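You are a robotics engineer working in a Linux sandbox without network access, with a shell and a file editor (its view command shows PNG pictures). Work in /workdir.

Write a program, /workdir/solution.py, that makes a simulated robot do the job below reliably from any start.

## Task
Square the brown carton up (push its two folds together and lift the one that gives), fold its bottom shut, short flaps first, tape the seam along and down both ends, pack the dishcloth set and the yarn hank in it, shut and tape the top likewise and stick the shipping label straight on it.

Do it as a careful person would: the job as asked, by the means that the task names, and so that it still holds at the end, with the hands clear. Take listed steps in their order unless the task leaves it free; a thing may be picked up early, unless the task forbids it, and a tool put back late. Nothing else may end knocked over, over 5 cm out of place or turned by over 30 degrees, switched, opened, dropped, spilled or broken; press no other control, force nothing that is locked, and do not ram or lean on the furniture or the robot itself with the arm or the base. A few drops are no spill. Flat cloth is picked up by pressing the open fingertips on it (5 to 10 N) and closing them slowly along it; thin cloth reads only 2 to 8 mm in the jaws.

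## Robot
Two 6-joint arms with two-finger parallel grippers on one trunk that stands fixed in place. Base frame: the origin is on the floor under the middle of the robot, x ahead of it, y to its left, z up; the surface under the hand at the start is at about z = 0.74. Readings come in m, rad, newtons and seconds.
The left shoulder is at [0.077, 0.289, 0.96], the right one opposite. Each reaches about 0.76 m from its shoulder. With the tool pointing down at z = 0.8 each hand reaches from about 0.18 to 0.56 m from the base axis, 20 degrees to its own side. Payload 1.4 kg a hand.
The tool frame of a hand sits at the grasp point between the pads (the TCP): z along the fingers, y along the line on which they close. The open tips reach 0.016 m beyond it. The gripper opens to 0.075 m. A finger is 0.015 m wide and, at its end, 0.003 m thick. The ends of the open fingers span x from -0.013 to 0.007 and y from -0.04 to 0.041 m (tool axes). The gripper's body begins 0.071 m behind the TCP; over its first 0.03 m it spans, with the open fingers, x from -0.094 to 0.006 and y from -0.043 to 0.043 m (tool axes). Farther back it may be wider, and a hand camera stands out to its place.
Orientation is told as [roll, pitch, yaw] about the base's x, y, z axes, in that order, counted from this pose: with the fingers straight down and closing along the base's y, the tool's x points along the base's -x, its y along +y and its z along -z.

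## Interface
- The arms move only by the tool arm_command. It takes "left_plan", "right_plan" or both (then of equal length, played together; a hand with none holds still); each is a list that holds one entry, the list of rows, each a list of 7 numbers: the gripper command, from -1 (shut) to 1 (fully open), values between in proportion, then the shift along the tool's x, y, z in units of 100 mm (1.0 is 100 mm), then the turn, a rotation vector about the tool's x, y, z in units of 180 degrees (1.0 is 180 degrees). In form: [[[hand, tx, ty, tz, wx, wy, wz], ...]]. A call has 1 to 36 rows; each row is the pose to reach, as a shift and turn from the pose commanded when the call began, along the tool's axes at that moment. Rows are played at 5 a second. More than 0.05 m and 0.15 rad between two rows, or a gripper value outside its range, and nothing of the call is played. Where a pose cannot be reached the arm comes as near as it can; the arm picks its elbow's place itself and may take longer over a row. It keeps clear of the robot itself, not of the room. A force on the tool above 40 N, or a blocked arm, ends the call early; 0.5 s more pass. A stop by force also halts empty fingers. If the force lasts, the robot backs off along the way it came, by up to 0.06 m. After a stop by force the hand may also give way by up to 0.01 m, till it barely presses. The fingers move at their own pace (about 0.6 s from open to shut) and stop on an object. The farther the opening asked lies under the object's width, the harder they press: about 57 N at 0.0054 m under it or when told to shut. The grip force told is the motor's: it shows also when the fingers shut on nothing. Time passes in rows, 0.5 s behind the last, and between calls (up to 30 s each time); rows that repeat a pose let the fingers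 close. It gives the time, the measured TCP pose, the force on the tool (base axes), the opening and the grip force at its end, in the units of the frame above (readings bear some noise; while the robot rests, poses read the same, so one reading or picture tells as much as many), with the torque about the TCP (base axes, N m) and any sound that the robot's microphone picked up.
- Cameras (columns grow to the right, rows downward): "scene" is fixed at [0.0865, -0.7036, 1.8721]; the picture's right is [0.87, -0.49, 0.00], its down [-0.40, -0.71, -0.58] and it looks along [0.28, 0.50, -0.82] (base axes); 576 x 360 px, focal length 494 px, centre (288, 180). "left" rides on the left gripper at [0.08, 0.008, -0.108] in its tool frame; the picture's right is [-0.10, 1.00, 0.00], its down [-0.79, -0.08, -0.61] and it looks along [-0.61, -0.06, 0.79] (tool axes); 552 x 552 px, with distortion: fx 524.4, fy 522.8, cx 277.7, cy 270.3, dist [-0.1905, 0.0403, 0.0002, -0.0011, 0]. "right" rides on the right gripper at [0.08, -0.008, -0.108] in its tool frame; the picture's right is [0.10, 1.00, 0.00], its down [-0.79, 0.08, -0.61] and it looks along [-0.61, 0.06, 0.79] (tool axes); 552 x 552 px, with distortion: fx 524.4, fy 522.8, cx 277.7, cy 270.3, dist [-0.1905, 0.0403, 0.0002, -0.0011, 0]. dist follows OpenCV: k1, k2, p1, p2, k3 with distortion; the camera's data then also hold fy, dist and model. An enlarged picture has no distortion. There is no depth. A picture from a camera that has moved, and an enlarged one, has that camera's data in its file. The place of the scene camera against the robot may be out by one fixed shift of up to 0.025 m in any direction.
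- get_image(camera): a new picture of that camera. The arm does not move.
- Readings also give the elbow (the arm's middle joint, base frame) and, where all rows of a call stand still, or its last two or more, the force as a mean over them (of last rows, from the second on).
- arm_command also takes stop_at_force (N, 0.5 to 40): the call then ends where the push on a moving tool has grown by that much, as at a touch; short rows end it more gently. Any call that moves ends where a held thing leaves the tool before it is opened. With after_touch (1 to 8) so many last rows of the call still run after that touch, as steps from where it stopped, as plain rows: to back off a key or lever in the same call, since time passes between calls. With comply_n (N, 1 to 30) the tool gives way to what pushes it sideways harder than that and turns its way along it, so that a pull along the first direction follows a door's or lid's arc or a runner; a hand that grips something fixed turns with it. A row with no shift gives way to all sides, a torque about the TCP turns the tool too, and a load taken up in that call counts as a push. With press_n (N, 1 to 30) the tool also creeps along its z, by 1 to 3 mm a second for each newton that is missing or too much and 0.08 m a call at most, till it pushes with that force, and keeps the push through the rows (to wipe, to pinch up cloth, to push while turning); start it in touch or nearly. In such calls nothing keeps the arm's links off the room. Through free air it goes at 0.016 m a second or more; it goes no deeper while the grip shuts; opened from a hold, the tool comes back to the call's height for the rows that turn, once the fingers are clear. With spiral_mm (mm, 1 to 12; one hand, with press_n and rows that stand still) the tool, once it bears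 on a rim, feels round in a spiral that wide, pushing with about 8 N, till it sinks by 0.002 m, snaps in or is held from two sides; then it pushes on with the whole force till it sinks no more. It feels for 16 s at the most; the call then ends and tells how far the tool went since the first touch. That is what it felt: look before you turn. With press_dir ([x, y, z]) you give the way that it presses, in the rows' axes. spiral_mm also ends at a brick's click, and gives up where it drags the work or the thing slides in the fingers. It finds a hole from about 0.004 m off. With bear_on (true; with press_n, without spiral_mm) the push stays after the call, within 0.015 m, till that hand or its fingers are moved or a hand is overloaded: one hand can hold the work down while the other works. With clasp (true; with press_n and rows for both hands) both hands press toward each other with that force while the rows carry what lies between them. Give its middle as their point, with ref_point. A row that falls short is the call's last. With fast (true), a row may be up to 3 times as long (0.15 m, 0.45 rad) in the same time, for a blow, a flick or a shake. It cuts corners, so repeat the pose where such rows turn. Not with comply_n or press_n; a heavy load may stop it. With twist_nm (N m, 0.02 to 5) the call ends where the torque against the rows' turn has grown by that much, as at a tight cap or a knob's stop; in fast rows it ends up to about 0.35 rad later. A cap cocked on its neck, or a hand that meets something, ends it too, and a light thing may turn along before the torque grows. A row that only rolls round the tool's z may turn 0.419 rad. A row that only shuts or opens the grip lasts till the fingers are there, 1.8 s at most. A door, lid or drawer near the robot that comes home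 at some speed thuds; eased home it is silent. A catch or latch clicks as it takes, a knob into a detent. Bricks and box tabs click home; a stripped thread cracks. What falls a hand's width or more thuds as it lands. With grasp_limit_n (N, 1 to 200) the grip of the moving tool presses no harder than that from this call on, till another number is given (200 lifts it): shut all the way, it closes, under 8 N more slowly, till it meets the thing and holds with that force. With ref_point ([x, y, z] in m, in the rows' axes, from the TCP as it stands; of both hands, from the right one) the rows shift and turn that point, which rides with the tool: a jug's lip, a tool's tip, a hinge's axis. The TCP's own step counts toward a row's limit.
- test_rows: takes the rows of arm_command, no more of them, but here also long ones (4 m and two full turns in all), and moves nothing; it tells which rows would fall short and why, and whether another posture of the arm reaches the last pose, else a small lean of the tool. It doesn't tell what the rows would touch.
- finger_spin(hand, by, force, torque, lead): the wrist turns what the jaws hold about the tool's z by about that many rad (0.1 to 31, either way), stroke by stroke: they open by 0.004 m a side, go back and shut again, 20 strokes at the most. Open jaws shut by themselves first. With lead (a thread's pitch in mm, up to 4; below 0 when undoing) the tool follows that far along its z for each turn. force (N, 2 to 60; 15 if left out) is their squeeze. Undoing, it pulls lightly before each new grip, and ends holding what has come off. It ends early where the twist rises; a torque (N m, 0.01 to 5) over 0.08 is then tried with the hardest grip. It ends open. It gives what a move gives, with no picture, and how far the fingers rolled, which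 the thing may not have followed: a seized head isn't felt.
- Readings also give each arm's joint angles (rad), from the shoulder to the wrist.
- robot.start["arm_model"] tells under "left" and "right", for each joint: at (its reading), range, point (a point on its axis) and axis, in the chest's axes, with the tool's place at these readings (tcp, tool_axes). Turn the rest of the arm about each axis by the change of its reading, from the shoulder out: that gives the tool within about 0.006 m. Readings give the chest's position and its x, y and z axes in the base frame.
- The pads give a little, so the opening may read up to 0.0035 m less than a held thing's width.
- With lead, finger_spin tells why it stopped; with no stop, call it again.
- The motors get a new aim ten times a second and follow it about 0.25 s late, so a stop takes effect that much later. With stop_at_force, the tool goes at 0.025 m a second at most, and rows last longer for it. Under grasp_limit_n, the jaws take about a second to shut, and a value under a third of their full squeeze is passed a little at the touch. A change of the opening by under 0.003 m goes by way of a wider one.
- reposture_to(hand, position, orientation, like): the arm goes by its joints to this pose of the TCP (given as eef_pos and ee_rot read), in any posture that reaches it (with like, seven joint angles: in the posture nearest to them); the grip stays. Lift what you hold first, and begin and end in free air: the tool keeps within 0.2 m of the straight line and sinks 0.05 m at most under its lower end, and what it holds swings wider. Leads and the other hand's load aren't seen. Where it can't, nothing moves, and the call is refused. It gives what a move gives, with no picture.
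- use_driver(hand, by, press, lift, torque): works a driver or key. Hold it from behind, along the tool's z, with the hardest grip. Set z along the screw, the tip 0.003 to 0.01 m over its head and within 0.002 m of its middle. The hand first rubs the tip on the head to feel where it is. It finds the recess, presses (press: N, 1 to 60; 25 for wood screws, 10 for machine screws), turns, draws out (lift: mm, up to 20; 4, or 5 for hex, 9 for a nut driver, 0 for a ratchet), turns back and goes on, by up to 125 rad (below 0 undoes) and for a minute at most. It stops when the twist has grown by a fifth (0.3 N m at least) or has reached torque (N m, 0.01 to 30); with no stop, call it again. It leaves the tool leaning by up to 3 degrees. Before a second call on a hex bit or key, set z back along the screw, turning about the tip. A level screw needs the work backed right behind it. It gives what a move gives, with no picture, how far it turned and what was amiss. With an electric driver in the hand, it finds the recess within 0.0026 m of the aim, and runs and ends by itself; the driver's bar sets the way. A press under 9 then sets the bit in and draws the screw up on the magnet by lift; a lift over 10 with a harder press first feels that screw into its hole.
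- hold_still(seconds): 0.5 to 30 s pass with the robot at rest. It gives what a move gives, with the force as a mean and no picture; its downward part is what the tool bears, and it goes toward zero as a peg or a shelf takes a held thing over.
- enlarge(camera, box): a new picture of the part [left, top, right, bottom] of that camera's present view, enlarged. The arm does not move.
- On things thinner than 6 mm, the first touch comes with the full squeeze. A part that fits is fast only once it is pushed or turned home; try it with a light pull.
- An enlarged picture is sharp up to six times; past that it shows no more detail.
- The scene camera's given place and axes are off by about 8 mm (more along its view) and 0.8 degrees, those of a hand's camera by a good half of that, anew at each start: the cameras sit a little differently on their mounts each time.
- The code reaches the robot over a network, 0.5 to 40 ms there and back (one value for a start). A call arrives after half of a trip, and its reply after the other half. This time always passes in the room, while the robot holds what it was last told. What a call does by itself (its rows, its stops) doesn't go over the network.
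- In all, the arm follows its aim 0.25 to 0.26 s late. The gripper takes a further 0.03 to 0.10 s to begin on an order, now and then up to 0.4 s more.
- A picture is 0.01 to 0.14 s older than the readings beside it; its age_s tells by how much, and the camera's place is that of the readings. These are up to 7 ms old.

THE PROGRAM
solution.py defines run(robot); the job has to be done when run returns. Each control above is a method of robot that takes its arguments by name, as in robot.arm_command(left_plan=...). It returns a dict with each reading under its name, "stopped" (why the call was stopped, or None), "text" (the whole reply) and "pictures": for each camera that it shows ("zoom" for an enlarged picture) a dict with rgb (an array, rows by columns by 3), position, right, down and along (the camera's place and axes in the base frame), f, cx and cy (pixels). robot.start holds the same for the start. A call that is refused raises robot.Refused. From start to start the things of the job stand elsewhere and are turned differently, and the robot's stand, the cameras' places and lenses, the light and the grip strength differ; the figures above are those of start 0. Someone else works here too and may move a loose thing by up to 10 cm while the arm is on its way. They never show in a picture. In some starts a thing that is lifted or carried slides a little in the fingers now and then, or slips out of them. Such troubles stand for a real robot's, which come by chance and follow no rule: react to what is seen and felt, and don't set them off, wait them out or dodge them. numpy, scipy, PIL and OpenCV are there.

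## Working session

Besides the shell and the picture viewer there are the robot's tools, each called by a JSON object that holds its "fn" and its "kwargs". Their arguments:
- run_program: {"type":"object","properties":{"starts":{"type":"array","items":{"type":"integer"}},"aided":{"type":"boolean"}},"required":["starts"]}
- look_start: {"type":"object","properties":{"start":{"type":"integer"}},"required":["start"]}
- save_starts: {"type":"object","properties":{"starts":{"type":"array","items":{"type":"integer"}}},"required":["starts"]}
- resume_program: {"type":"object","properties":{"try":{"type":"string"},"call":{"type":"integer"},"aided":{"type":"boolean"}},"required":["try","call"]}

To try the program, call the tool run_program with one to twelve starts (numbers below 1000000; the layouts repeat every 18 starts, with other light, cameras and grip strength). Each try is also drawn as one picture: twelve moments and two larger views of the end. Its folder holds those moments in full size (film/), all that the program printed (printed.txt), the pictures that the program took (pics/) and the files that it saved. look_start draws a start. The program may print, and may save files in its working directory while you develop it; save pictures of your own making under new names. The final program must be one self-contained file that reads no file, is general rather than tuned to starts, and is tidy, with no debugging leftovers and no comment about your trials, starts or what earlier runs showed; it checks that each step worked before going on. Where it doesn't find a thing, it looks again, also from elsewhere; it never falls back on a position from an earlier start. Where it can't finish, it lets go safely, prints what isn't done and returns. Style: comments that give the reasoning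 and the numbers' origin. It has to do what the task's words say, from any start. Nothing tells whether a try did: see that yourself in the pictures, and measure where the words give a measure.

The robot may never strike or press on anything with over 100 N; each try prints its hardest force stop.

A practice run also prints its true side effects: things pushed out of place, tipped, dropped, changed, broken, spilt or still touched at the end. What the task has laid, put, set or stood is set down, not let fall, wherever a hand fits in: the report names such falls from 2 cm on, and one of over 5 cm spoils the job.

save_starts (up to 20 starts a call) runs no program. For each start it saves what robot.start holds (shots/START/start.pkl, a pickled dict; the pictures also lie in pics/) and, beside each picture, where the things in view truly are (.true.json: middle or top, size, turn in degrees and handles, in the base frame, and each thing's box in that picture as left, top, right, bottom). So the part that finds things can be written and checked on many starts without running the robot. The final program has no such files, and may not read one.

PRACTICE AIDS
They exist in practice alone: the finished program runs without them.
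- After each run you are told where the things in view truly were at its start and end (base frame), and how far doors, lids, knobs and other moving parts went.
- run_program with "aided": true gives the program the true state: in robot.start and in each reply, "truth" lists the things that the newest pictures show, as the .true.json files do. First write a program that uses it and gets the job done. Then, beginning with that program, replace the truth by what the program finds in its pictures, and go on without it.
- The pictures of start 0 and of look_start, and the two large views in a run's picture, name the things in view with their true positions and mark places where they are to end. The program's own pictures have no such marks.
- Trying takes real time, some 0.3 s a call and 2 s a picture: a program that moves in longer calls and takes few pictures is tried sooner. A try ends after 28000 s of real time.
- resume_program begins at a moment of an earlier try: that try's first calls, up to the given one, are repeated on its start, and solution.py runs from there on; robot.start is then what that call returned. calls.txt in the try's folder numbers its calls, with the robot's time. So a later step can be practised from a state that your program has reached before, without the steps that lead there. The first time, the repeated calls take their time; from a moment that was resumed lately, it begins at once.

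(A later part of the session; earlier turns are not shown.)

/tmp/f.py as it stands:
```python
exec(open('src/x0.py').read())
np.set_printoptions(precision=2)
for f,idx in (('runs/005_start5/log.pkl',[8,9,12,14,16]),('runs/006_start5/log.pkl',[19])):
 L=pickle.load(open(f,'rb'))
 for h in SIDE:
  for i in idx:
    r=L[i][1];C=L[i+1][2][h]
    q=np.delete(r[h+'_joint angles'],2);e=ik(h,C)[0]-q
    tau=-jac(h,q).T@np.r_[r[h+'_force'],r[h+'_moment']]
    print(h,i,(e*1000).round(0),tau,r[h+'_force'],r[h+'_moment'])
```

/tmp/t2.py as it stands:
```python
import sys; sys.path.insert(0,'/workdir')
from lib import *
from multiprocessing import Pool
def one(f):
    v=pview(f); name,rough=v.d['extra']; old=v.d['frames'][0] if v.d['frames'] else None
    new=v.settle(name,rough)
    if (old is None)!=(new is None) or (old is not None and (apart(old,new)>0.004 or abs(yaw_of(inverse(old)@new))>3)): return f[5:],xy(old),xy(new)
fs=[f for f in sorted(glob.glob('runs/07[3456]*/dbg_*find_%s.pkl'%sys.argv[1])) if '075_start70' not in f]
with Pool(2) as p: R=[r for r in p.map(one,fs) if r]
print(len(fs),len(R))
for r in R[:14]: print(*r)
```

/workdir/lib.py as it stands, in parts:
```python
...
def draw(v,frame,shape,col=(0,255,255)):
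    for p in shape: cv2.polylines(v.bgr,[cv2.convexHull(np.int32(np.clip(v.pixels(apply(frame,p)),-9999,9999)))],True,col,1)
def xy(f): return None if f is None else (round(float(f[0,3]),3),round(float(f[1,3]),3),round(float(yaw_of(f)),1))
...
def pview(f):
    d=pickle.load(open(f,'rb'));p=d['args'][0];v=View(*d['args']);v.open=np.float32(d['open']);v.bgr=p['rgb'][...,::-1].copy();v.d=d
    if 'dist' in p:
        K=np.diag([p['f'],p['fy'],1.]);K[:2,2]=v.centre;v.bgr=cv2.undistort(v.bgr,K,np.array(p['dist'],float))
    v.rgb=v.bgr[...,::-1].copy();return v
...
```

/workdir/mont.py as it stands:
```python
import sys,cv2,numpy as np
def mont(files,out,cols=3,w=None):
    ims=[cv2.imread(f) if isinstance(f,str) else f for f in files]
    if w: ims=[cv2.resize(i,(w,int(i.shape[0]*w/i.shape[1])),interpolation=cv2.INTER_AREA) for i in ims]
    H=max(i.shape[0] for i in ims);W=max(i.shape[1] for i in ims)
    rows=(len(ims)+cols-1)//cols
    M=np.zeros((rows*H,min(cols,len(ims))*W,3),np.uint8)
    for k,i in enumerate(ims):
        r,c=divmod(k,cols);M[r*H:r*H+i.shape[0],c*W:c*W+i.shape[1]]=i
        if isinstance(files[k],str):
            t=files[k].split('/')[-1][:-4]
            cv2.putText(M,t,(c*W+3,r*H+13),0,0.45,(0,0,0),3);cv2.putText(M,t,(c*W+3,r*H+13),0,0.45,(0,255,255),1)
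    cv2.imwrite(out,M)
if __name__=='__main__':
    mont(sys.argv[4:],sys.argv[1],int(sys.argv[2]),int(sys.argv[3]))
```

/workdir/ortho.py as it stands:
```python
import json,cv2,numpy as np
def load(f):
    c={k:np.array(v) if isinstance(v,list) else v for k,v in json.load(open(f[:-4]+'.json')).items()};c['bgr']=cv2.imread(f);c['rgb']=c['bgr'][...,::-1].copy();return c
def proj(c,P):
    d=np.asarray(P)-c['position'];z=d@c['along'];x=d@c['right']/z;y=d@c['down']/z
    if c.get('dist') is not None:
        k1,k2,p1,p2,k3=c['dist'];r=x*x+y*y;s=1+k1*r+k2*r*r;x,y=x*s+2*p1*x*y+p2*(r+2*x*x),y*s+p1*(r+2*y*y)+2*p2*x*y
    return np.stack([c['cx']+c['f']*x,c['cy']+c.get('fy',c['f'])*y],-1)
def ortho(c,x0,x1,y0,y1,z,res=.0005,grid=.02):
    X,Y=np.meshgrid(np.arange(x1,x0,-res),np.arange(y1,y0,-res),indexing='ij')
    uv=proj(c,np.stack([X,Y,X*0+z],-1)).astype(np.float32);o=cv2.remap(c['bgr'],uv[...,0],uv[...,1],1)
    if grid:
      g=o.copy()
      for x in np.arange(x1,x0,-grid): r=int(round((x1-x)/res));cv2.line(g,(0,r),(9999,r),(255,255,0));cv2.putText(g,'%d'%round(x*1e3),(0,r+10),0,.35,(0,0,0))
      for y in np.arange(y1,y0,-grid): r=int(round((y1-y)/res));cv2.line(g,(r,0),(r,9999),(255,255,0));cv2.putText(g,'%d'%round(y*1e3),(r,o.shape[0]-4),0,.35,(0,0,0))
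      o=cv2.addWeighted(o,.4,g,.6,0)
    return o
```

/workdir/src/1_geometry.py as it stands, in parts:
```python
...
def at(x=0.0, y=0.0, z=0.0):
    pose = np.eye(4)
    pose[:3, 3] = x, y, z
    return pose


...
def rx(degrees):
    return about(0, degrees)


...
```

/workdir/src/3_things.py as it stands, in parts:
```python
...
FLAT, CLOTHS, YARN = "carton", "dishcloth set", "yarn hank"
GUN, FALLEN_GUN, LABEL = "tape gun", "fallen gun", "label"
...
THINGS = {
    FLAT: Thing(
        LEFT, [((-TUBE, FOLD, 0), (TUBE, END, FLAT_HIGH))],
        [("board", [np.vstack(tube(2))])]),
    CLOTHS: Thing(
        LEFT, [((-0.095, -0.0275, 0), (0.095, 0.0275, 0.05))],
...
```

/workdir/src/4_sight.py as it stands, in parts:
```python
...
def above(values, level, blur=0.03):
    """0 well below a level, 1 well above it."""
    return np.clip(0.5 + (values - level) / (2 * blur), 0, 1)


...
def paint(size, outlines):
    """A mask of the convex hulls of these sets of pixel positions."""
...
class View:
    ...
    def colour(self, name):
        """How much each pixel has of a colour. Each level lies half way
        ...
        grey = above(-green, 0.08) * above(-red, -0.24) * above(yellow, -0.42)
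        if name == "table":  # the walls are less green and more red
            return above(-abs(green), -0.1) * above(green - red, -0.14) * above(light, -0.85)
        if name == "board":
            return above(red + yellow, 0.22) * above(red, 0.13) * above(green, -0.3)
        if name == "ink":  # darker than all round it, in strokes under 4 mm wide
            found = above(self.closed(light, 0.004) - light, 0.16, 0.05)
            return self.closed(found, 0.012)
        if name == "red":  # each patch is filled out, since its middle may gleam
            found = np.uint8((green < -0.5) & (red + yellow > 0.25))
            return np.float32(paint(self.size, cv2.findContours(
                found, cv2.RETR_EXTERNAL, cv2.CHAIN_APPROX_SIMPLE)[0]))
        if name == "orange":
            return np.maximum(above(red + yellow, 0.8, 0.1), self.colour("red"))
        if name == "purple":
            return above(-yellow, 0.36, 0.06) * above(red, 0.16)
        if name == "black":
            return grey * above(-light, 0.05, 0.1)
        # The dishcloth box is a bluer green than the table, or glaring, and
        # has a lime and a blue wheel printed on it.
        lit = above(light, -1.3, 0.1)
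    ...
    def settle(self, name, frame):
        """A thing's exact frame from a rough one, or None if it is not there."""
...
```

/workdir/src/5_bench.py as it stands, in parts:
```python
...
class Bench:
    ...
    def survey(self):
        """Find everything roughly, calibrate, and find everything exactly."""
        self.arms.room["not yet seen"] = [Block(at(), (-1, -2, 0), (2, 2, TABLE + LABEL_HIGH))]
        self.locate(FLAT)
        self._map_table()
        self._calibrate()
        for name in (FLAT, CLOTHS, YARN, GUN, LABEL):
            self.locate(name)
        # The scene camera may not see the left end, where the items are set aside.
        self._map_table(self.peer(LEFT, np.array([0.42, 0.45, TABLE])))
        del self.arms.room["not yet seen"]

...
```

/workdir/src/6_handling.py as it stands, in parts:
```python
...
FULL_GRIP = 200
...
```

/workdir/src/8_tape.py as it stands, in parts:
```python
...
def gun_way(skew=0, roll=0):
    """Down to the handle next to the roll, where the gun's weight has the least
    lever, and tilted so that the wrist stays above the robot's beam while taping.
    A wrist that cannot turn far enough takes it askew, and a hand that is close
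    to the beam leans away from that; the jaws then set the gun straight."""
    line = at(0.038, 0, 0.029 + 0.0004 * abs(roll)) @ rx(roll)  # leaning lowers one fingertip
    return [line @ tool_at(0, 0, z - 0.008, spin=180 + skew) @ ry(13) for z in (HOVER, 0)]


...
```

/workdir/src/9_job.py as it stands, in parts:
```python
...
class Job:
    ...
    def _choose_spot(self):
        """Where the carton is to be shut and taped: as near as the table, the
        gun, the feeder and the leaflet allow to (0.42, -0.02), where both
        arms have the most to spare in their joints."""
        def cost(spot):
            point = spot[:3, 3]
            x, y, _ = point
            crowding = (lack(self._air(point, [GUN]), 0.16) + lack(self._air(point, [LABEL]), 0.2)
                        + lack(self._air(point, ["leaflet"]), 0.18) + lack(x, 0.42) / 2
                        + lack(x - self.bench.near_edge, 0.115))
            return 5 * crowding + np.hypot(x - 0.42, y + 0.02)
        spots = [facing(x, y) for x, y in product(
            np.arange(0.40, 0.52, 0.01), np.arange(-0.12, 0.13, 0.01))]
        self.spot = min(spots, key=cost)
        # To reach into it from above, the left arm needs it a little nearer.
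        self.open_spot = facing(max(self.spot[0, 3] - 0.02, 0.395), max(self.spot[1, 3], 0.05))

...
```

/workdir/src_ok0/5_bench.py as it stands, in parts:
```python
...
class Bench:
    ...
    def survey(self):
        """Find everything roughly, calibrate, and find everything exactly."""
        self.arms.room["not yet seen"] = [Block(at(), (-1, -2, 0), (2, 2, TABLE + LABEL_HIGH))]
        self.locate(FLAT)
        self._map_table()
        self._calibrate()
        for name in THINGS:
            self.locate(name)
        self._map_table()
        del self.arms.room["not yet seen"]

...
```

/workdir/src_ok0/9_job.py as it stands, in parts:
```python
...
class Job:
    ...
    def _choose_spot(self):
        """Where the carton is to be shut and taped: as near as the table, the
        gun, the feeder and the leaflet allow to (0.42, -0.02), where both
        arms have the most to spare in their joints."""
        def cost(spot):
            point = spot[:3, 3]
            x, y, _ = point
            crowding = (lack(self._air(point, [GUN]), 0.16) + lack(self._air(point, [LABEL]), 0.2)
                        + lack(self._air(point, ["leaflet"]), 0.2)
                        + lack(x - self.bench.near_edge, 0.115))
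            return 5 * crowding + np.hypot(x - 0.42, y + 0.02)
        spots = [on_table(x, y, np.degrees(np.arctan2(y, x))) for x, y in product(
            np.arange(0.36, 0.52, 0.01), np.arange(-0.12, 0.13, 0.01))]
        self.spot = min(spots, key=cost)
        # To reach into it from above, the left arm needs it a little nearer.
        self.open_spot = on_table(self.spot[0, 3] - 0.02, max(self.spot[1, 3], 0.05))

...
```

{"fn": "run_program", "kwargs": {"starts": [70,74,77,79]}}

```text
start 70: the program ran to its end; ended at 238 s after 121 calls; force stops 0; side effects: none; picture: runs/081_start70/film.png
truly, at the start (base frame, m): brown carton middle [0.321, 0.074, 0.742], turned -84.0 degrees; dishcloth set middle [0.284, 0.302, 0.765], turned 119.0 degrees; brown carton inside top [0.277, 0.069, 0.818], turned -84.0 degrees; yarn hank middle [0.512, 0.186, 0.766], turned 114.0 degrees; shipping label middle [0.522, -0.316, 0.815], turned -94.0 degrees; brown carton back bottom flap middle [0.248, -0.085, 0.751], turned to 0.0 degrees (shut 90.0, open 0.0); brown carton back wall middle [0.337, -0.076, 0.751], turned to 178.0 degrees (shut 90.0, open 0.0); brown carton front bottom flap middle [0.233, 0.064, 0.742], turned to 0.0 degrees (shut 90.0, open 0.0); brown carton left bottom flap middle [0.233, 0.1, 0.748], turned to 0.0 degrees (shut 90.0, open 0.0); brown carton back top flap middle [0.425, -0.066, 0.751], turned to 0.0 degrees (shut 90.0, open 0.0); brown carton left wall middle [0.317, 0.108, 0.748], turned to 2.0 degrees (shut 90.0, open 0.0); brown carton left top flap middle [0.402, 0.117, 0.748], turned to 0.0 degrees (shut 90.0, open 0.0); brown carton front top flap middle [0.409, 0.083, 0.742], turned to 0.0 degrees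 (shut 90.0, open 0.0); pattern card middle [0.738, 0.36, 0.88], turned -90.0 degrees; label feeder middle [0.548, -0.318, 0.777], turned -94.0 degrees
truly, at the end (base frame, m): dishcloth set middle [0.284, 0.302, 0.765], turned 119.0 degrees; brown carton inside top [0.275, 0.066, 0.822], turned -84.0 degrees; yarn hank middle [0.512, 0.186, 0.766], turned 114.0 degrees; shipping label middle [0.522, -0.316, 0.815], turned -94.0 degrees; red tape gun middle [0.422, -0.155, 0.787], turned -131.0 degrees; label feeder middle [0.548, -0.318, 0.777], turned -94.0 degrees; brown carton right top flap middle [0.425, -0.101, 0.742], turned to 0.0 degrees (shut 90.0, open 0.0); brown carton back top flap middle [0.424, -0.066, 0.749], turned to 0.4 degrees (shut 90.0, open 0.0); brown carton right wall middle [0.34, -0.11, 0.742], turned to 2.0 degrees (shut 90.0, open 0.0); brown carton back wall middle [0.336, -0.076, 0.749], turned to 178.0 degrees (shut 90.0, open 0.0); carton leaflet middle [0.75, -0.097, 0.873], turned -96.0 degrees; brown carton back bottom flap middle [0.248, -0.086, 0.749], turned to 0.2 degrees (shut 90.0, open 0.0); brown carton left bottom flap middle [0.231, 0.099, 0.753], turned to 0.2 degrees (shut 90.0, open 0.0); brown carton left wall middle [0.315, 0.108, 0.753], turned to 2.0 degrees (shut 90.0, open 0.0); brown carton front top flap middle [0.407, 0.084, 0.746], turned to 0.4 degrees (shut 90.0, open 0.0); brown carton left top flap middle [0.4, 0.118, 0.753], turned to 0.0 degrees (shut 90.0, open 0.0)
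truly, parts that move: brown carton back bottom flap turns from 90 (shut) to 0 (open) degrees: 0 at the start, 0 to 0.2 on the way, 0.2 at the end; brown carton back wall turns from 90 (shut) to 0 (open) degrees: 178 at the start, 178 to 178 on the way, 178 at the end; brown carton front bottom flap turns from 90 (shut) to 0 (open) degrees: 0 at the start, 0 to 0 on the way, 0 at the end; brown carton left bottom flap turns from 90 (shut) to 0 (open) degrees: 0 at the start, 0 to 0.2 on the way, 0.2 at the end; brown carton back top flap turns from 90 (shut) to 0 (open) degrees: 0 at the start, 0 to 0.4 on the way, 0.4 at the end; brown carton left wall turns from 90 (shut) to 0 (open) degrees: 2 at the start, 2 to 2 on the way, 2 at the end; brown carton left top flap turns from 90 (shut) to 0 (open) degrees: 0 at the start, 0 to 0 on the way, 0 at the end; brown carton front top flap turns from 90 (shut) to 0 (open) degrees: 0 at the start, 0 to 0.4 on the way, 0.4 at the end

start 74: the program ran to its end; ended at 230 s after 120 calls; force stops 0; side effects: none; picture: runs/081_start74/film.png
truly, at the start (base frame, m): brown carton middle [0.295, 0.138, 0.742], turned -72.0 degrees; dishcloth set middle [0.302, 0.361, 0.765], turned -144.0 degrees; brown carton inside top [0.253, 0.124, 0.818], turned -72.0 degrees; yarn hank middle [0.493, 0.282, 0.766], turned -100.0 degrees; shipping label middle [0.472, -0.368, 0.815], turned -78.0 degrees; brown carton back bottom flap middle [0.257, -0.032, 0.751], turned to 0.0 degrees (shut 90.0, open 0.0); brown carton back wall middle [0.341, -0.005, 0.751], turned to 178.0 degrees (shut 90.0, open 0.0); brown carton front bottom flap middle [0.211, 0.11, 0.742], turned to 0.0 degrees (shut 90.0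, open 0.0); brown carton back top flap middle [0.426, 0.022, 0.751], turned to 0.0 degrees (shut 90.0, open 0.0); brown carton left bottom flap middle [0.204, 0.145, 0.748], turned to 0.0 degrees (shut 90.0, open 0.0); brown carton left wall middle [0.284, 0.171, 0.748], turned to 2.0 degrees (shut 90.0, open 0.0); brown carton left top flap middle [0.365, 0.197, 0.748], turned to 0.0 degrees (shut 90.0, open 0.0); brown carton front top flap middle [0.38, 0.165, 0.742], turned to 0.0 degrees (shut 90.0, open 0.0); pattern card middle [0.688, 0.41, 0.88], turned -90.0 degrees
truly, at the end (base frame, m): brown carton middle [0.295, 0.138, 0.742], turned -72.0 degrees; dishcloth set middle [0.302, 0.361, 0.765], turned -144.0 degrees; brown carton inside top [0.253, 0.124, 0.818], turned -72.0 degrees; yarn hank middle [0.493, 0.282, 0.766], turned -100.0 degrees; shipping label middle [0.472, -0.368, 0.815], turned -78.0 degrees; brown carton left top flap middle [0.365, 0.197, 0.748], turned to 0.0 degrees (shut 90.0, open 0.0); brown carton left wall middle [0.284, 0.171, 0.748], turned to 2.0 degrees (shut 90.0, open 0.0); brown carton left bottom flap middle [0.204, 0.145, 0.748], turned to 0.0 degrees (shut 90.0, open 0.0); brown carton front top flap middle [0.38, 0.165, 0.742], turned to 0.0 degrees (shut 90.0, open 0.0); brown carton front bottom flap middle [0.211, 0.11, 0.742], turned to 0.0 degrees (shut 90.0, open 0.0); carton leaflet middle [0.726, -0.044, 0.873], turned -82.0 degrees; red tape gun middle [0.612, -0.243, 0.769], turned 110.0 degrees; label feeder middle [0.498, -0.362, 0.777], turned -78.0 degrees; brown carton right top flap middle [0.433, -0.012, 0.744], turned to -0.0 degrees (shut 90.0, open 0.0); brown carton back top flap middle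 [0.426, 0.022, 0.751], turned to 0.0 degrees (shut 90.0, open 0.0); pattern card middle [0.688, 0.41, 0.88], turned -90.0 degrees
truly, parts that move: brown carton back bottom flap turns from 90 (shut) to 0 (open) degrees: 0 at the start, 0 to 0 on the way, 0 at the end; brown carton back wall turns from 90 (shut) to 0 (open) degrees: 178 at the start, 178 to 178 on the way, 178 at the end; brown carton front bottom flap turns from 90 (shut) to 0 (open) degrees: 0 at the start, 0 to 0 on the way, 0 at the end; brown carton back top flap turns from 90 (shut) to 0 (open) degrees: 0 at the start, 0 to 0 on the way, 0 at the end; brown carton left bottom flap turns from 90 (shut) to 0 (open) degrees: 0 at the start, 0 to 0 on the way, 0 at the end; brown carton left wall turns from 90 (shut) to 0 (open) degrees: 2 at the start, 2 to 2 on the way, 2 at the end; brown carton left top flap turns from 90 (shut) to 0 (open) degrees: 0 at the start, 0 to 0 on the way, 0 at the end; brown carton front top flap turns from 90 (shut) to 0 (open) degrees: 0 at the start, 0 to 0 on the way, 0 at the end

start 77: the program ran to its end; ended at 223 s after 132 calls; force stops 0; side effects: none; picture: runs/081_start77/film.png
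truly, at the start (base frame, m): brown carton middle [0.413, 0.165, 0.742], turned -90.0 degrees; dishcloth set middle [0.332, 0.506, 0.765], turned -108.0 degrees; brown carton inside top [0.368, 0.165, 0.818], turned -90.0 degrees; yarn hank middle [0.62, 0.214, 0.766], turned 124.0 degrees; shipping label middle [0.538, -0.26, 0.815], turned -90.0 degrees; brown carton back bottom flap middle [0.324, 0.015, 0.751], turned to 0.0 degrees (shut 90.0, open 0.0); brown carton left bottom flap middle [0.328, 0.2, 0.748], turned to 0.0 degrees (shut 90.0, open 0.0); brown carton front bottom flap middle [0.324, 0.165, 0.742], turned to 0.0 degrees (shut 90.0, open 0.0); brown carton left wall middle [0.413, 0.2, 0.748], turned to 2.0 degrees (shut 90.0, open 0.0); brown carton back wall middle [0.413, 0.015, 0.751], turned to 178.0 degrees (shut 90.0, open 0.0); brown carton left top flap middle [0.498, 0.2, 0.748], turned to 0.0 degrees (shut 90.0, open 0.0); brown carton front top flap middle [0.502, 0.165, 0.742], turned to 0.0 degrees (shut 90.0, open 0.0); brown carton back top flap middle [0.502, 0.015, 0.751], turned to 0.0 degrees (shut 90.0, open 0.0); red tape gun middle [0.347, -0.284, 0.769], turned -80.0 degrees; label feeder middle [0.564, -0.26, 0.777], turned -90.0 degrees
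truly, at the end (base frame, m): brown carton middle [0.377, 0.229, 0.746], turned -84.0 degrees; dishcloth set middle [0.332, 0.506, 0.765], turned -108.0 degrees; brown carton inside top [0.333, 0.221, 0.822], turned -84.0 degrees; yarn hank middle [0.62, 0.214, 0.766], turned 124.0 degrees; shipping label middle [0.538, -0.26, 0.815], turned -90.0 degrees; red tape gun middle [0.521, -0.065, 0.772], turned 154.0 degrees; label feeder middle [0.564, -0.26, 0.777], turned -90.0 degrees; brown carton back top flap middle [0.482, 0.09, 0.749], turned to 0.4 degrees (shut 90.0, open 0.0); brown carton back wall middle [0.394, 0.08, 0.749], turned to 178.0 degrees (shut 90.0, open 0.0)
truly, parts that move: brown carton back bottom flap turns from 90 (shut) to 0 (open) degrees: 0 at the start, 0 to 0 on the way, 0 at the end; brown carton left bottom flap turns from 90 (shut) to 0 (open) degrees: 0 at the start, 0 to 0 on the way, 0 at the end; brown carton front bottom flap turns from 90 (shut) to 0 (open) degrees: 0 at the start, 0 to 0 on the way, 0 at the end; brown carton left wall turns from 90 (shut) to 0 (open) degrees: 2 at the start, 2 to 2 on the way, 2 at the end; brown carton back wall turns from 90 (shut) to 0 (open) degrees: 178 at the start, 178 to 178 on the way, 178 at the end; brown carton left top flap turns from 90 (shut) to 0 (open) degrees: 0 at the start, 0 to 0 on the way, 0 at the end; brown carton front top flap turns from 90 (shut) to 0 (open) degrees: 0 at the start, 0 to 0 on the way, 0 at the end; brown carton back top flap turns from 90 (shut) to 0 (open) degrees: 0 at the start, 0 to 0.4 on the way, 0.4 at the end
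Setback: stopped in row 6 (right hand): the held thing left the tool; the commanded pose is now the measured one

start 79: the program ran to its end; ended at 199 s after 119 calls; force stops 0; side effects: none; picture: runs/081_start79/film.png
truly, at the start (base frame, m): brown carton middle [0.452, 0.047, 0.742], turned -98.0 degrees; dishcloth set middle [0.335, 0.306, 0.765], turned 99.0 degrees; brown carton inside top [0.408, 0.053, 0.819], turned -98.0 degrees; yarn hank middle [0.547, 0.298, 0.766], turned -123.0 degrees; shipping label middle [0.554, -0.344, 0.815], turned -73.0 degrees; brown carton back bottom flap middle [0.343, -0.088, 0.751], turned to 0.0 degrees (shut 90.0, open 0.0); brown carton front bottom flap middle [0.364, 0.06, 0.742], turned to 0.0 degrees (shut 90.0, open 0.0); brown carton back wall middle [0.431, -0.101, 0.751], turned to 178.0 degrees (shut 90.0, open 0.0); brown carton left bottom flap middle [0.373, 0.094, 0.749], turned to 0.0 degrees (shut 90.0, open 0.0); brown carton left wall middle [0.457, 0.082, 0.749], turned to 2.0 degrees (shut 90.0, open 0.0); brown carton back top flap middle [0.519, -0.114, 0.751], turned to 0.0 degrees (shut 90.0, open 0.0); brown carton front top flap middle [0.54, 0.035, 0.742], turned to 0.0 degrees (shut 90.0, open 0.0); brown carton left top flap middle [0.541, 0.07, 0.749], turned to 0.0 degrees (shut 90.0, open 0.0); red tape gun middle [0.41, -0.351, 0.769], turned -89.0 degrees
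truly, at the end (base frame, m): dishcloth set middle [0.335, 0.306, 0.765], turned 99.0 degrees; brown carton inside top [0.447, 0.073, 0.819], turned -108.0 degrees; yarn hank middle [0.547, 0.298, 0.766], turned -123.0 degrees; shipping label middle [0.554, -0.344, 0.815], turned -73.0 degrees; red tape gun middle [0.697, -0.231, 0.789], turned 141.0 degrees; brown carton back top flap middle [0.527, -0.111, 0.751], turned to 0.6 degrees (shut 90.0, open 0.0); brown carton back wall middle [0.442, -0.083, 0.751], turned to 178.0 degrees (shut 90.0, open 0.0); brown carton front top flap middle [0.574, 0.031, 0.742], turned to 0.1 degrees (shut 90.0, open 0.0); label feeder middle [0.579, -0.337, 0.777], turned -73.0 degrees; carton leaflet middle [0.818, 0.022, 0.873], turned -89.0 degrees; brown carton left top flap middle [0.581, 0.066, 0.748], turned to 0.3 degrees (shut 90.0, open 0.0); brown carton back bottom flap middle [0.358, -0.055, 0.751], turned to 0.2 degrees (shut 90.0, open 0.0); brown carton left wall middle [0.5, 0.092, 0.748], turned to 2.0 degrees (shut 90.0, open 0.0); brown carton front bottom flap middle [0.405, 0.087, 0.742], turned to 0.1 degrees (shut 90.0, open 0.0); brown carton left bottom flap middle [0.42, 0.119, 0.748], turned to 0.3 degrees (shut 90.0, open 0.0)
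truly, parts that move: brown carton back bottom flap turns from 90 (shut) to 0 (open) degrees: 0 at the start, 0 to 0.2 on the way, 0.2 at the end; brown carton front bottom flap turns from 90 (shut) to 0 (open) degrees: 0 at the start, 0 to 0.1 on the way, 0.1 at the end; brown carton back wall turns from 90 (shut) to 0 (open) degrees: 178 at the start, 178 to 178 on the way, 178 at the end; brown carton left bottom flap turns from 90 (shut) to 0 (open) degrees: 0 at the start, 0 to 0.3 on the way, 0.3 at the end; brown carton left wall turns from 90 (shut) to 0 (open) degrees: 2 at the start, 2 to 2 on the way, 2 at the end; brown carton back top flap turns from 90 (shut) to 0 (open) degrees: 0 at the start, 0 to 0.6 on the way, 0.6 at the end; brown carton front top flap turns from 90 (shut) to 0 (open) degrees: 0 at the start, 0 to 0.1 on the way, 0.1 at the end; brown carton left top flap turns from 90 (shut) to 0 (open) degrees: 0 at the start, 0 to 0.3 on the way, 0.3 at the end
```

```bash
cd /workdir && for s in 70 74 77 79; do echo == $s; grep -E "DROP|RECOV|SETBACK|FAILED|find fallen|WARN choose|take fallen|lay over" runs/081_start$s/out.txt | cut -c1-130 | awk '{k=$2$3$4$5; if(k!=p[0]&&k!=p[1]) print; p[1]=p[0]; p[0]=k}' | head -14; done; rm -f v/a.png; F=""; for s in 70 74 77 79; do F="$F $(ls runs/081_start$s/dbg*find_fall.jpg | head -3)"; done; python3 mont.py v/a.png 6 300 $F
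```

```text
== 70
[121] == FAILED ValueError('max() iterable argument is empty') T wall - b[-,-,-,-] t[-,-,-,-] Traceback (most recent call last):
== 74
[120] == FAILED ValueError('max() iterable argument is empty') T wall - b[-,-,-,-] t[-,-,-,-] Traceback (most recent call last):
== 77
[113] SETBACK take_gun:1965 stopped in row 6 (right hand): the held thing left the tool; the commanded pose is now the measured on
[121] find fallen gun scene (0.32, -0.201, -81.7) 0 None
[124] find fallen gun hand (0.319, -0.198, -80.1) 0 None
[132] == FAILED ValueError('max() iterable argument is empty') T wall - b[-,-,-,-] t[-,-,-,-] Traceback (most recent call last):
== 79
[119] == FAILED ValueError('max() iterable argument is empty') T wall - b[-,-,-,-] t[-,-,-,-] Traceback (most recent call last):ls: cannot access 'runs/081_start70/dbg*find_fall.jpg': No such file or directory
ls: cannot access 'runs/081_start74/dbg*find_fall.jpg': No such file or directory
ls: cannot access 'runs/081_start79/dbg*find_fall.jpg': No such file or directory
```

View /workdir/v/a.png

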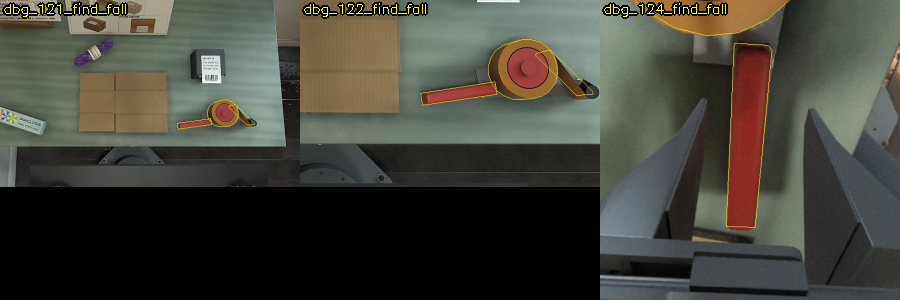

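```bash
cd /workdir && grep -H "SETBACK.*held thing" runs/*/out.txt | sed 's/runs.//; s/.out.txt//; s/: the held.*//' | cut -c1-130 | tail -50; grep -l "STEP 17" runs/*/out.txt | wc -l
```

```text
064_start19:[132] SETBACK square_up:2170>make_room:2154>set_down:1447>travel:564 stopped in row 1 (left hand)
064_start21:[115] SETBACK lay_ready:2157>make_room:2154>set_down:1447>travel:564 stopped in row 23 (left hand)
064_start21:[130] SETBACK lay_ready:2157>make_room:2153>take_item:1396 stopped in row 3 (left hand)
067_start31:[341] SETBACK pack:2340>take_item:1408 stopped in row 4 (left hand)
067_start33:[464] SETBACK tape:2326>lay:1964>off_seam:1951>travel:569 stopped in row 1 (right hand)
070_start41:[306] SETBACK pack:2344>pack:1483>travel:569 stopped in row 20 (left hand)
073_start45:[294] SETBACK return_gun:1919>put_gun_back:1909>travel:574 stopped in row 29 (right hand)
073_start48:[386] SETBACK check_tape:2348>tape:2342>lay:1974>off_seam:1961>travel:574 stopped in row 11 (right hand)
075_start69:[237] SETBACK tape:2360>lay:1992>off_seam:1974>travel:574 stopped in row 13 (right hand)
075_start69:[496] SETBACK return_gun:1932>put_gun_back:1924 stopped in row 2 (right hand)
075_start70:[209] SETBACK square_up:2306>make_room:2293>set_down:1476>travel:574 stopped in row 26 (left hand)
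075_start70:[368] SETBACK tape:2360>lay:2006>roll:1997 stopped in row 2 (right hand)
075_start71:[352] SETBACK pack:2376>pack:1497>take_item:1425 stopped in row 5 (left hand)
075_start72:[116] SETBACK square_up:2306>make_room:2293>set_down:1476>travel:574 stopped in row 10 (left hand)
075_start76:[344] SETBACK pack:2376>pack:1497>take_item:1425 stopped in row 5 (left hand)
075_start81:[353] SETBACK pack:2374>take_item:1425 stopped in row 5 (left hand)
076_start78:[126] SETBACK square_up:2327>make_room:2312>take_item:1434 stopped in row 5 (left hand)
078_start70:[396] SETBACK return_gun:1987>put_gun_back:1979 stopped in row 3 (right hand)
081_start77:[113] SETBACK take_gun:1965 stopped in row 6 (right hand)
64
```

```bash
cd /workdir && for r in 067_start33 073_start45 073_start48 075_start69 075_start70; do echo == $r; grep -A12 "SETBACK.*right hand.*held thing" runs/$r/out.txt | grep -E "SETBACK|find (tape|fallen)" | cut -c1-110; grep -E "DONE|FAILED" runs/$r/out.txt | cut -c1-80; done
```

```text
== 067_start33
[464] SETBACK tape:2326>lay:1964>off_seam:1951>travel:569 stopped in row 1 (right hand): the held thing left t
[472] find tape gun scene (0.397, -0.303, -59.9) ('T', [0.395, -0.297, 0.769], -60.4, 0, 'old')
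[473] find tape gun scene (0.396, -0.302, -60.2) ('T', [0.395, -0.297, 0.769], -60.4, 0, 'old')
[484] find tape gun hand (0.399, -0.303, -60.2) ('T', [0.395, -0.297, 0.769], -60.4, 0, '')
[654] == FAILED Setback('too many setbacks') T mid(.424,-0.02,.792,-25.9) fw[.49
== 073_start45
[294] SETBACK return_gun:1919>put_gun_back:1909>travel:574 stopped in row 29 (right hand): the held thing left
[302] find tape gun scene None None
[304] find tape gun hand (0.344, -0.272, -77.9) None
[306] find tape gun hand (0.343, -0.268, -77.5) None
[308] find tape gun hand (0.343, -0.267, -77.4) None
[571] == DONE t 1261.7 T wall - b[-,-,-,-] t[-,-,-,-]
== 073_start48
[386] SETBACK check_tape:2348>tape:2342>lay:1974>off_seam:1961>travel:574 stopped in row 11 (right hand): the 
[396] find tape gun scene (0.377, -0.232, -111.6) None
[397] find tape gun scene (0.377, -0.23, -111.3) None
[761] == DONE t 1726.5 T wall - b[-,-,-,-] t[-,-,-,-]
== 075_start69
[237] SETBACK tape:2360>lay:1992>off_seam:1974>travel:574 stopped in row 13 (right hand): the held thing left 
[245] find tape gun scene (0.417, -0.282, -30.0) None
[246] find tape gun scene (0.417, -0.281, -30.0) None
[257] find tape gun hand (0.418, -0.282, -29.1) None
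[496] SETBACK return_gun:1932>put_gun_back:1924 stopped in row 2 (right hand): the held thing left the tool; t
[504] find tape gun scene (0.518, -0.213, -99.4) None
[505] find tape gun scene (0.519, -0.213, -99.2) None
[507] find tape gun hand (0.523, -0.212, -97.2) None
[509] find tape gun hand (0.527, -0.21, -96.0) None
[584] == DONE t 1246.4 T wall - b[-,-,-,-] t[-,-,-,-]
== 075_start70
[368] SETBACK tape:2360>lay:2006>roll:1997 stopped in row 2 (right hand): the held thing left the tool; the co
[376] find tape gun scene (0.633, -0.372, 68.8) None
[377] find tape gun scene (0.633, -0.375, 68.5) None
[388] find tape gun hand None None
[390] find tape gun hand None None
[620] == FAILED Setback('too many setbacks') T wall - b[-,-,-,-] t[-,-,-,-] 
```

```bash
cd /workdir && rm -rf /tmp/src_righting && cp -r src /tmp/src_righting && for f in 1_geometry 3_things 4_sight 6_handling 8_tape 9_job; do cp /tmp/src_076/$f.py src/; done && cat > /tmp/e.py <<'EOF'
import sys; sys.path.insert(0,'/workdir'); from ed import *
sub(4,'''        if name == "red":
            return above(-green, 0.5, 0.1) * above(red + yellow, 0.25)
''','''        if name == "red":  # each patch is filled out, since its middle may gleam
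            found = np.uint8((green < -0.5) & (red + yellow > 0.25))
            return np.float32(paint(self.size, cv2.findContours(
                found, cv2.RETR_EXTERNAL, cv2.CHAIN_APPROX_SIMPLE)[0]))
''')
sub(5,"for name in (FLAT, CLOTHS, YARN, GUN, LABEL):","for name in THINGS:")
sub(8,"    line = at(0.038, 0, 0.029) @ rx(roll)\n","    line = at(0.038, 0, 0.029 + 0.0004 * abs(roll)) @ rx(roll)  # leaning lowers one fingertip\n")
sub(8,"(0.017, 0.029), FULL_GRIP","(0.017, 0.029), FULL_GRIP")
sub(9,"np.arange(0.36, 0.52, 0.01), np.arange(-0.12","np.arange(0.40, 0.52, 0.01), np.arange(-0.12")
EOF
python3 /tmp/e.py; diff -r /tmp/src_076 src; python3 build.py; python3 /tmp/t2.py tape 2>&1 | tail -8 | cut -c1-200
```

```text
diff -r /tmp/src_076/4_sight.py src/4_sight.py
79,80c79,82
<         if name == "red":
<             return above(-green, 0.5, 0.1) * above(red + yellow, 0.25)
---
>         if name == "red":  # each patch is filled out, since its middle may gleam
>             found = np.uint8((green < -0.5) & (red + yellow > 0.25))
>             return np.float32(paint(self.size, cv2.findContours(
>                 found, cv2.RETR_EXTERNAL, cv2.CHAIN_APPROX_SIMPLE)[0]))
diff -r /tmp/src_076/5_bench.py src/5_bench.py
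343,344c343,349
<         self.stand_back(corners(np.r_[0.15:0.75:7j], np.r_[-0.5:0.6:12j], (TABLE,)))
<         self.scene = self.look("scene")
---
>         x, y, _ = apply(self.carton, (0, -BROAD / 2, 0))
>         # The arms always hide some of it, so the leaflet's foot gets its own look.
>         for part in ((np.r_[0.15:0.75:7j], np.r_[-0.5:0.6:12j]),
>                      (np.r_[x + TUBE:0.85:8j], y + np.r_[-0.15:0.15:6j])):
>             self.stand_back(corners(*part, (TABLE,)))
>             self.scene = self.look("scene")
>             views += (self.scene,)
348c353
<         for view in (self.scene, *views):
---
>         for view in views:
363d367
<         x, y, _ = apply(self.place[FLAT], (0, -BROAD / 2, 0))
diff -r /tmp/src_076/8_tape.py src/8_tape.py
10c10
<     line = at(0.038, 0, 0.029) @ rx(roll)
---
>     line = at(0.038, 0, 0.029 + 0.0004 * abs(roll)) @ rx(roll)  # leaning lowers one fingertip
diff -r /tmp/src_076/9_job.py src/9_job.py
94c94
<             np.arange(0.36, 0.52, 0.01), np.arange(-0.12, 0.13, 0.01))]
---
>             np.arange(0.40, 0.52, 0.01), np.arange(-0.12, 0.13, 0.01))]
UNKNOWN lastindex _play 491
UNKNOWN cost calibration 1048
073_start45/dbg_096_find_tape.pkl None (0.407, -0.229, -89.2)
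074_start65/dbg_099_find_tape.pkl (0.397, -0.27, -102.4) (0.394, -0.275, -104.2)
075_start65/dbg_099_find_tape.pkl (0.395, -0.268, -102.7) (0.393, -0.274, -103.2)
075_start68/dbg_097_find_tape.pkl (0.217, -0.259, -78.0) (0.218, -0.265, -78.0)
075_start72/dbg_486_find_tape.pkl (0.381, -0.409, -81.5) (0.38, -0.405, -81.5)
076_start65/dbg_098_find_tape.pkl (0.397, -0.263, -105.4) (0.396, -0.263, -101.7)
076_start65/dbg_099_find_tape.pkl (0.395, -0.272, -102.7) (0.392, -0.275, -104.2)
076_start83/dbg_273_find_tape.pkl (0.397, -0.272, -100.2) (0.396, -0.277, -100.4)
```

```bash
cd /workdir && cat /tmp/t2.py; cat lib.py | head -30
```

```text
import sys; sys.path.insert(0,'/workdir')
from lib import *
from multiprocessing import Pool
def one(f):
    v=pview(f); name,rough=v.d['extra']; old=v.d['frames'][0] if v.d['frames'] else None
    new=v.settle(name,rough)
    if (old is None)!=(new is None) or (old is not None and (apart(old,new)>0.004 or abs(yaw_of(inverse(old)@new))>3)): return f[5:],xy(old),xy(new)
fs=[f for f in sorted(glob.glob('runs/07[3456]*/dbg_*find_%s.pkl'%sys.argv[1])) if '075_start70' not in f]
with Pool(2) as p: R=[r for r in p.map(one,fs) if r]
print(len(fs),len(R))
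for r in R[:14]: print(*r)
"""dev: import the program's parts"""
import glob,json,pickle,os,sys
os.chdir('/workdir')
exec(''.join(open(f).read() for f in sorted(glob.glob('src/[0-9]_*.py'))))
from ortho import load
from mont import mont
np.set_printoptions(precision=3,suppress=True,linewidth=200)
def view(f,off=0,tint=None):
    p=load(f);v=View(p,np.zeros(3)+off,tint);v.bgr=p['bgr']
    if 'dist' in p:
        K=np.diag([p['f'],p['fy'],1.]);K[:2,2]=v.centre;v.bgr=cv2.undistort(v.bgr,K,p['dist'])
    return v
def draw(v,frame,shape,col=(0,255,255)):
    for p in shape: cv2.polylines(v.bgr,[cv2.convexHull(np.int32(np.clip(v.pixels(apply(frame,p)),-9999,9999)))],True,col,1)
def xy(f): return None if f is None else (round(float(f[0,3]),3),round(float(f[1,3]),3),round(float(yaw_of(f)),1))
def truth0(n):
    T={}
    for k in('scene','left','right'):
        for t in json.load(open(f'shots/{n}/pics/000_{k}.true.json'))['things']:T[t['name']]=t
    return T
def true_frame(T,thing):
    k={'carton':'brown carton','tape gun':'red tape gun','label':'shipping label'}.get(thing.name,thing.name)
    if k not in T: return None
    t=T[k]
    if thing.name=='tape gun': return on_table(*t['handles'][0][:2],t['yaw'])
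    return on_table(*t['centre'][:2],t['yaw']+(90 if thing.name in('carton','label') else 0))
def pview(f):
    d=pickle.load(open(f,'rb'));p=d['args'][0];v=View(*d['args']);v.open=np.float32(d['open']);v.bgr=p['rgb'][...,::-1].copy();v.d=d
    if 'dist' in p:
        K=np.diag([p['f'],p['fy'],1.]);K[:2,2]=v.centre;v.bgr=cv2.undistort(v.bgr,K,np.array(p['dist'],float))
```

```bash
cd /workdir && cat > /tmp/t3.py <<'EOF'
import sys; sys.path.insert(0,'/workdir')
from lib import *
ims=[]
for f in ['073_start45/dbg_096','075_start68/dbg_097','075_start72/dbg_486','076_start65/dbg_099','076_start83/dbg_273']:
    v=pview('runs/'+f+'_find_tape.pkl'); name,rough=v.d['extra']; old=v.d['frames'][0] if v.d['frames'] else None
    new=v.settle(name,rough)
    a=above(-v.green,0.5,0.1)*above(v.red+v.yellow,0.25); b=v.colour('red')
    m=np.uint8(np.dstack([a,b,b*0])*255)
    for fr,c in((old,(255,255,0)),(new,(0,255,0))):
        if fr is not None:
            for _,s in THINGS[name].looks: draw(v,fr,s,c)
    ims.append(np.vstack([cv2.resize(v.bgr,(360,300)),cv2.resize(m,(360,300))]))
cv2.imwrite('v/a.png',np.hstack(ims))
EOF
rm -f v/a.png; python3 /tmp/t3.py
```

```text
Traceback (most recent call last):
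  File "/tmp/t3.py", line 7, in <module>
    a=above(-v.green,0.5,0.1)*above(v.red+v.yellow,0.25); b=v.colour('red')
             ^^^^^^^
AttributeError: 'View' object has no attribute 'green'
```

View /workdir/v/a.png

```text
The path /workdir/v/a.png does not exist. Please provide a valid path.
```

```bash
cd /workdir && sed -n 62,100p src/4_sight.py
```

```text
            place = np.clip(self.pixels(ball[:3]), -9999, 9999)
            radius = (ball[3] + 0.012) * self.scale(ball[:3])
            cv2.circle(self.open, tuple(map(int, place)), int(radius), 0, -1)

    def colour(self, name):
        """How much each pixel has of a colour. Each level lies half way
        between that colour and its nearest neighbour in the scene."""
        red, yellow, light = self.red, self.yellow, self.light
        green = yellow - red  # shade and the light's warmth leave this alone
        grey = above(-green, 0.08) * above(-red, -0.24) * above(yellow, -0.42)
        if name == "table":  # the walls are less green and more red
            return above(-abs(green), -0.1) * above(green - red, -0.14) * above(light, -0.85)
        if name == "board":
            return above(red + yellow, 0.22) * above(red, 0.13) * above(green, -0.3)
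        if name == "ink":  # darker than all round it, in strokes under 4 mm wide
            found = above(self.closed(light, 0.004) - light, 0.16, 0.05)
            return self.closed(found, 0.012)
        if name == "red":  # each patch is filled out, since its middle may gleam
            found = np.uint8((green < -0.5) & (red + yellow > 0.25))
            return np.float32(paint(self.size, cv2.findContours(
                found, cv2.RETR_EXTERNAL, cv2.CHAIN_APPROX_SIMPLE)[0]))
        if name == "purple":
            return above(-yellow, 0.36, 0.06) * above(red, 0.16)
        if name == "black":
            return grey * above(-light, 0.05, 0.1)
        # The dishcloth box is a bluer green than the table, or glaring, and
        # has a lime and a blue wheel printed on it.
        lit = above(light, -1.3, 0.1)
        lime = above(green, 0.22) * above(-red, -0.05) * above(yellow, 0.1) * lit
        blue = above(-red, 0.12) * above(-yellow, 0.2) * lit
        mint = (above(-yellow, 0.04, 0.02) * above(-red, -0.04, 0.02)
                * above(green, -0.2) * above(light, -0.5, 0.1))
        glare = above(light + self.tint[2], 5.52, 0.01)
        printed = {"white": grey * above(light, 0.0, 0.1), "lime": lime, "blue": blue,
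                   "mint": np.max([lime, blue, mint, glare], 0)}
        # Print is closed over: its strokes and gaps are under 12 mm wide.
        return self.closed(printed[name], 0.012)

    def closed(self, image, width):
```

```bash
cd /workdir && sed -i 's/above(-v.green,/above(v.red-v.yellow,/' /tmp/t3.py; rm -f v/a.png; python3 /tmp/t3.py
```

```text
(no output)
```

View /workdir/v/a.png

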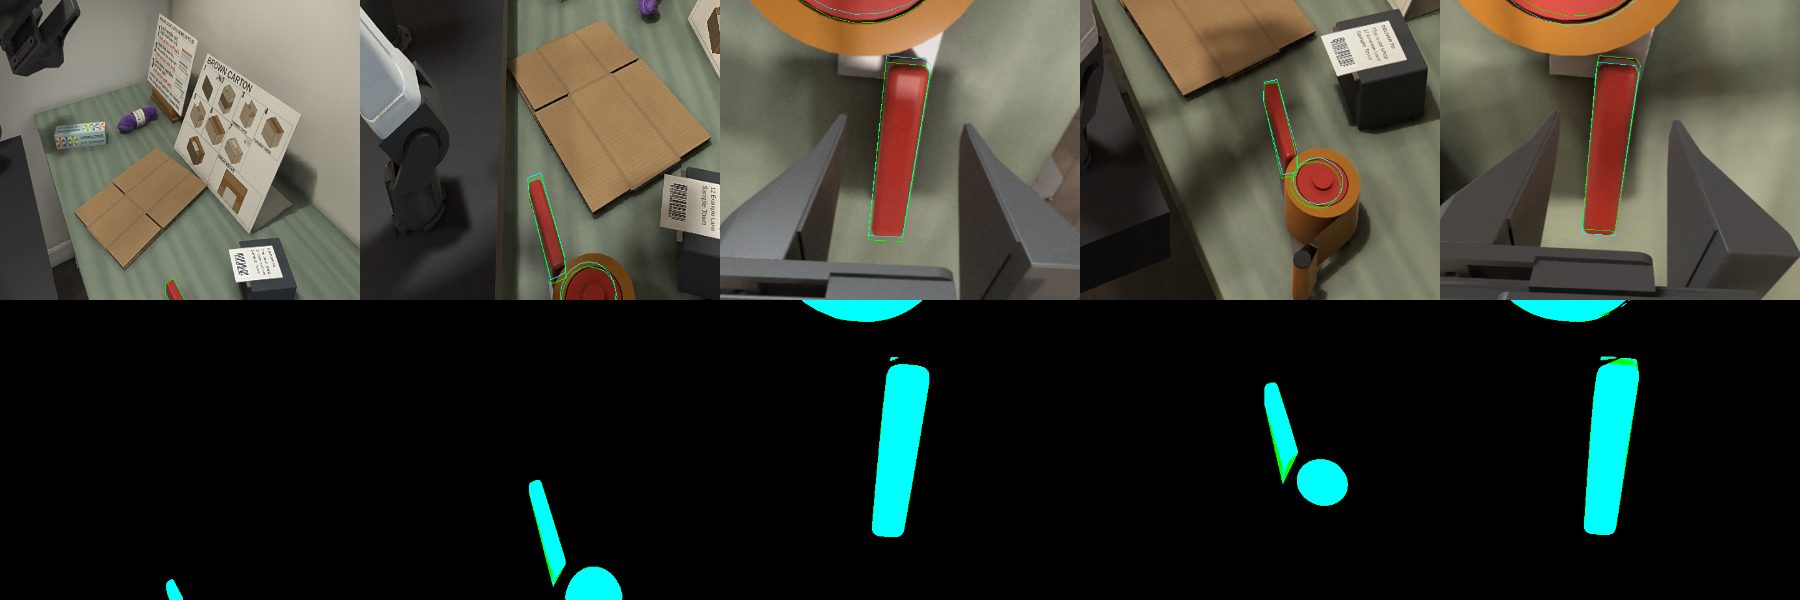

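```bash
cd /workdir && cat > /tmp/t3.py <<'EOF'
import sys; sys.path.insert(0,'/workdir')
from lib import *
R=[]
for f in sorted(glob.glob('runs/07[3-9]*/dbg_*find_tape.pkl')+glob.glob('runs/07[78]*/dbg_*find_fall.pkl')):
    v=pview(f)
    a=above(v.red-v.yellow,0.5,0.1)*above(v.red+v.yellow,0.25); b=v.colour('red')
    if b.sum()>600: R.append((a.sum()/b.sum(),f,v.d['frames']))
R.sort(key=lambda r:r[0]); ims=[]; seen=set()
for r,f,fr in R:
    if f[:16] in seen: continue
    seen.add(f[:16]); print(round(r,2),f,xy(fr[0]) if fr else None)
    v=pview(f);a=above(v.red-v.yellow,0.5,0.1)*above(v.red+v.yellow,0.25); b=v.colour('red')
    ims.append(np.vstack([cv2.resize(v.bgr,(360,300)),cv2.resize(np.uint8(np.dstack([a,b,b*0])*255),(360,300))]))
    if len(ims)==5: break
cv2.imwrite('v/a.png',np.hstack(ims))
EOF
rm -f v/a.png; python3 /tmp/t3.py
```

```text
0.46 runs/075_start70/dbg_452_find_tape.pkl None
0.82 runs/074_start64/dbg_266_find_tape.pkl (0.312, -0.408, -80.3)
0.9 runs/073_start39/dbg_279_find_tape.pkl (0.247, -0.355, -77.5)
0.9 runs/073_start45/dbg_304_find_tape.pkl (0.344, -0.272, -77.9)
0.9 runs/074_start39/dbg_289_find_tape.pkl (0.248, -0.358, -77.4)
```

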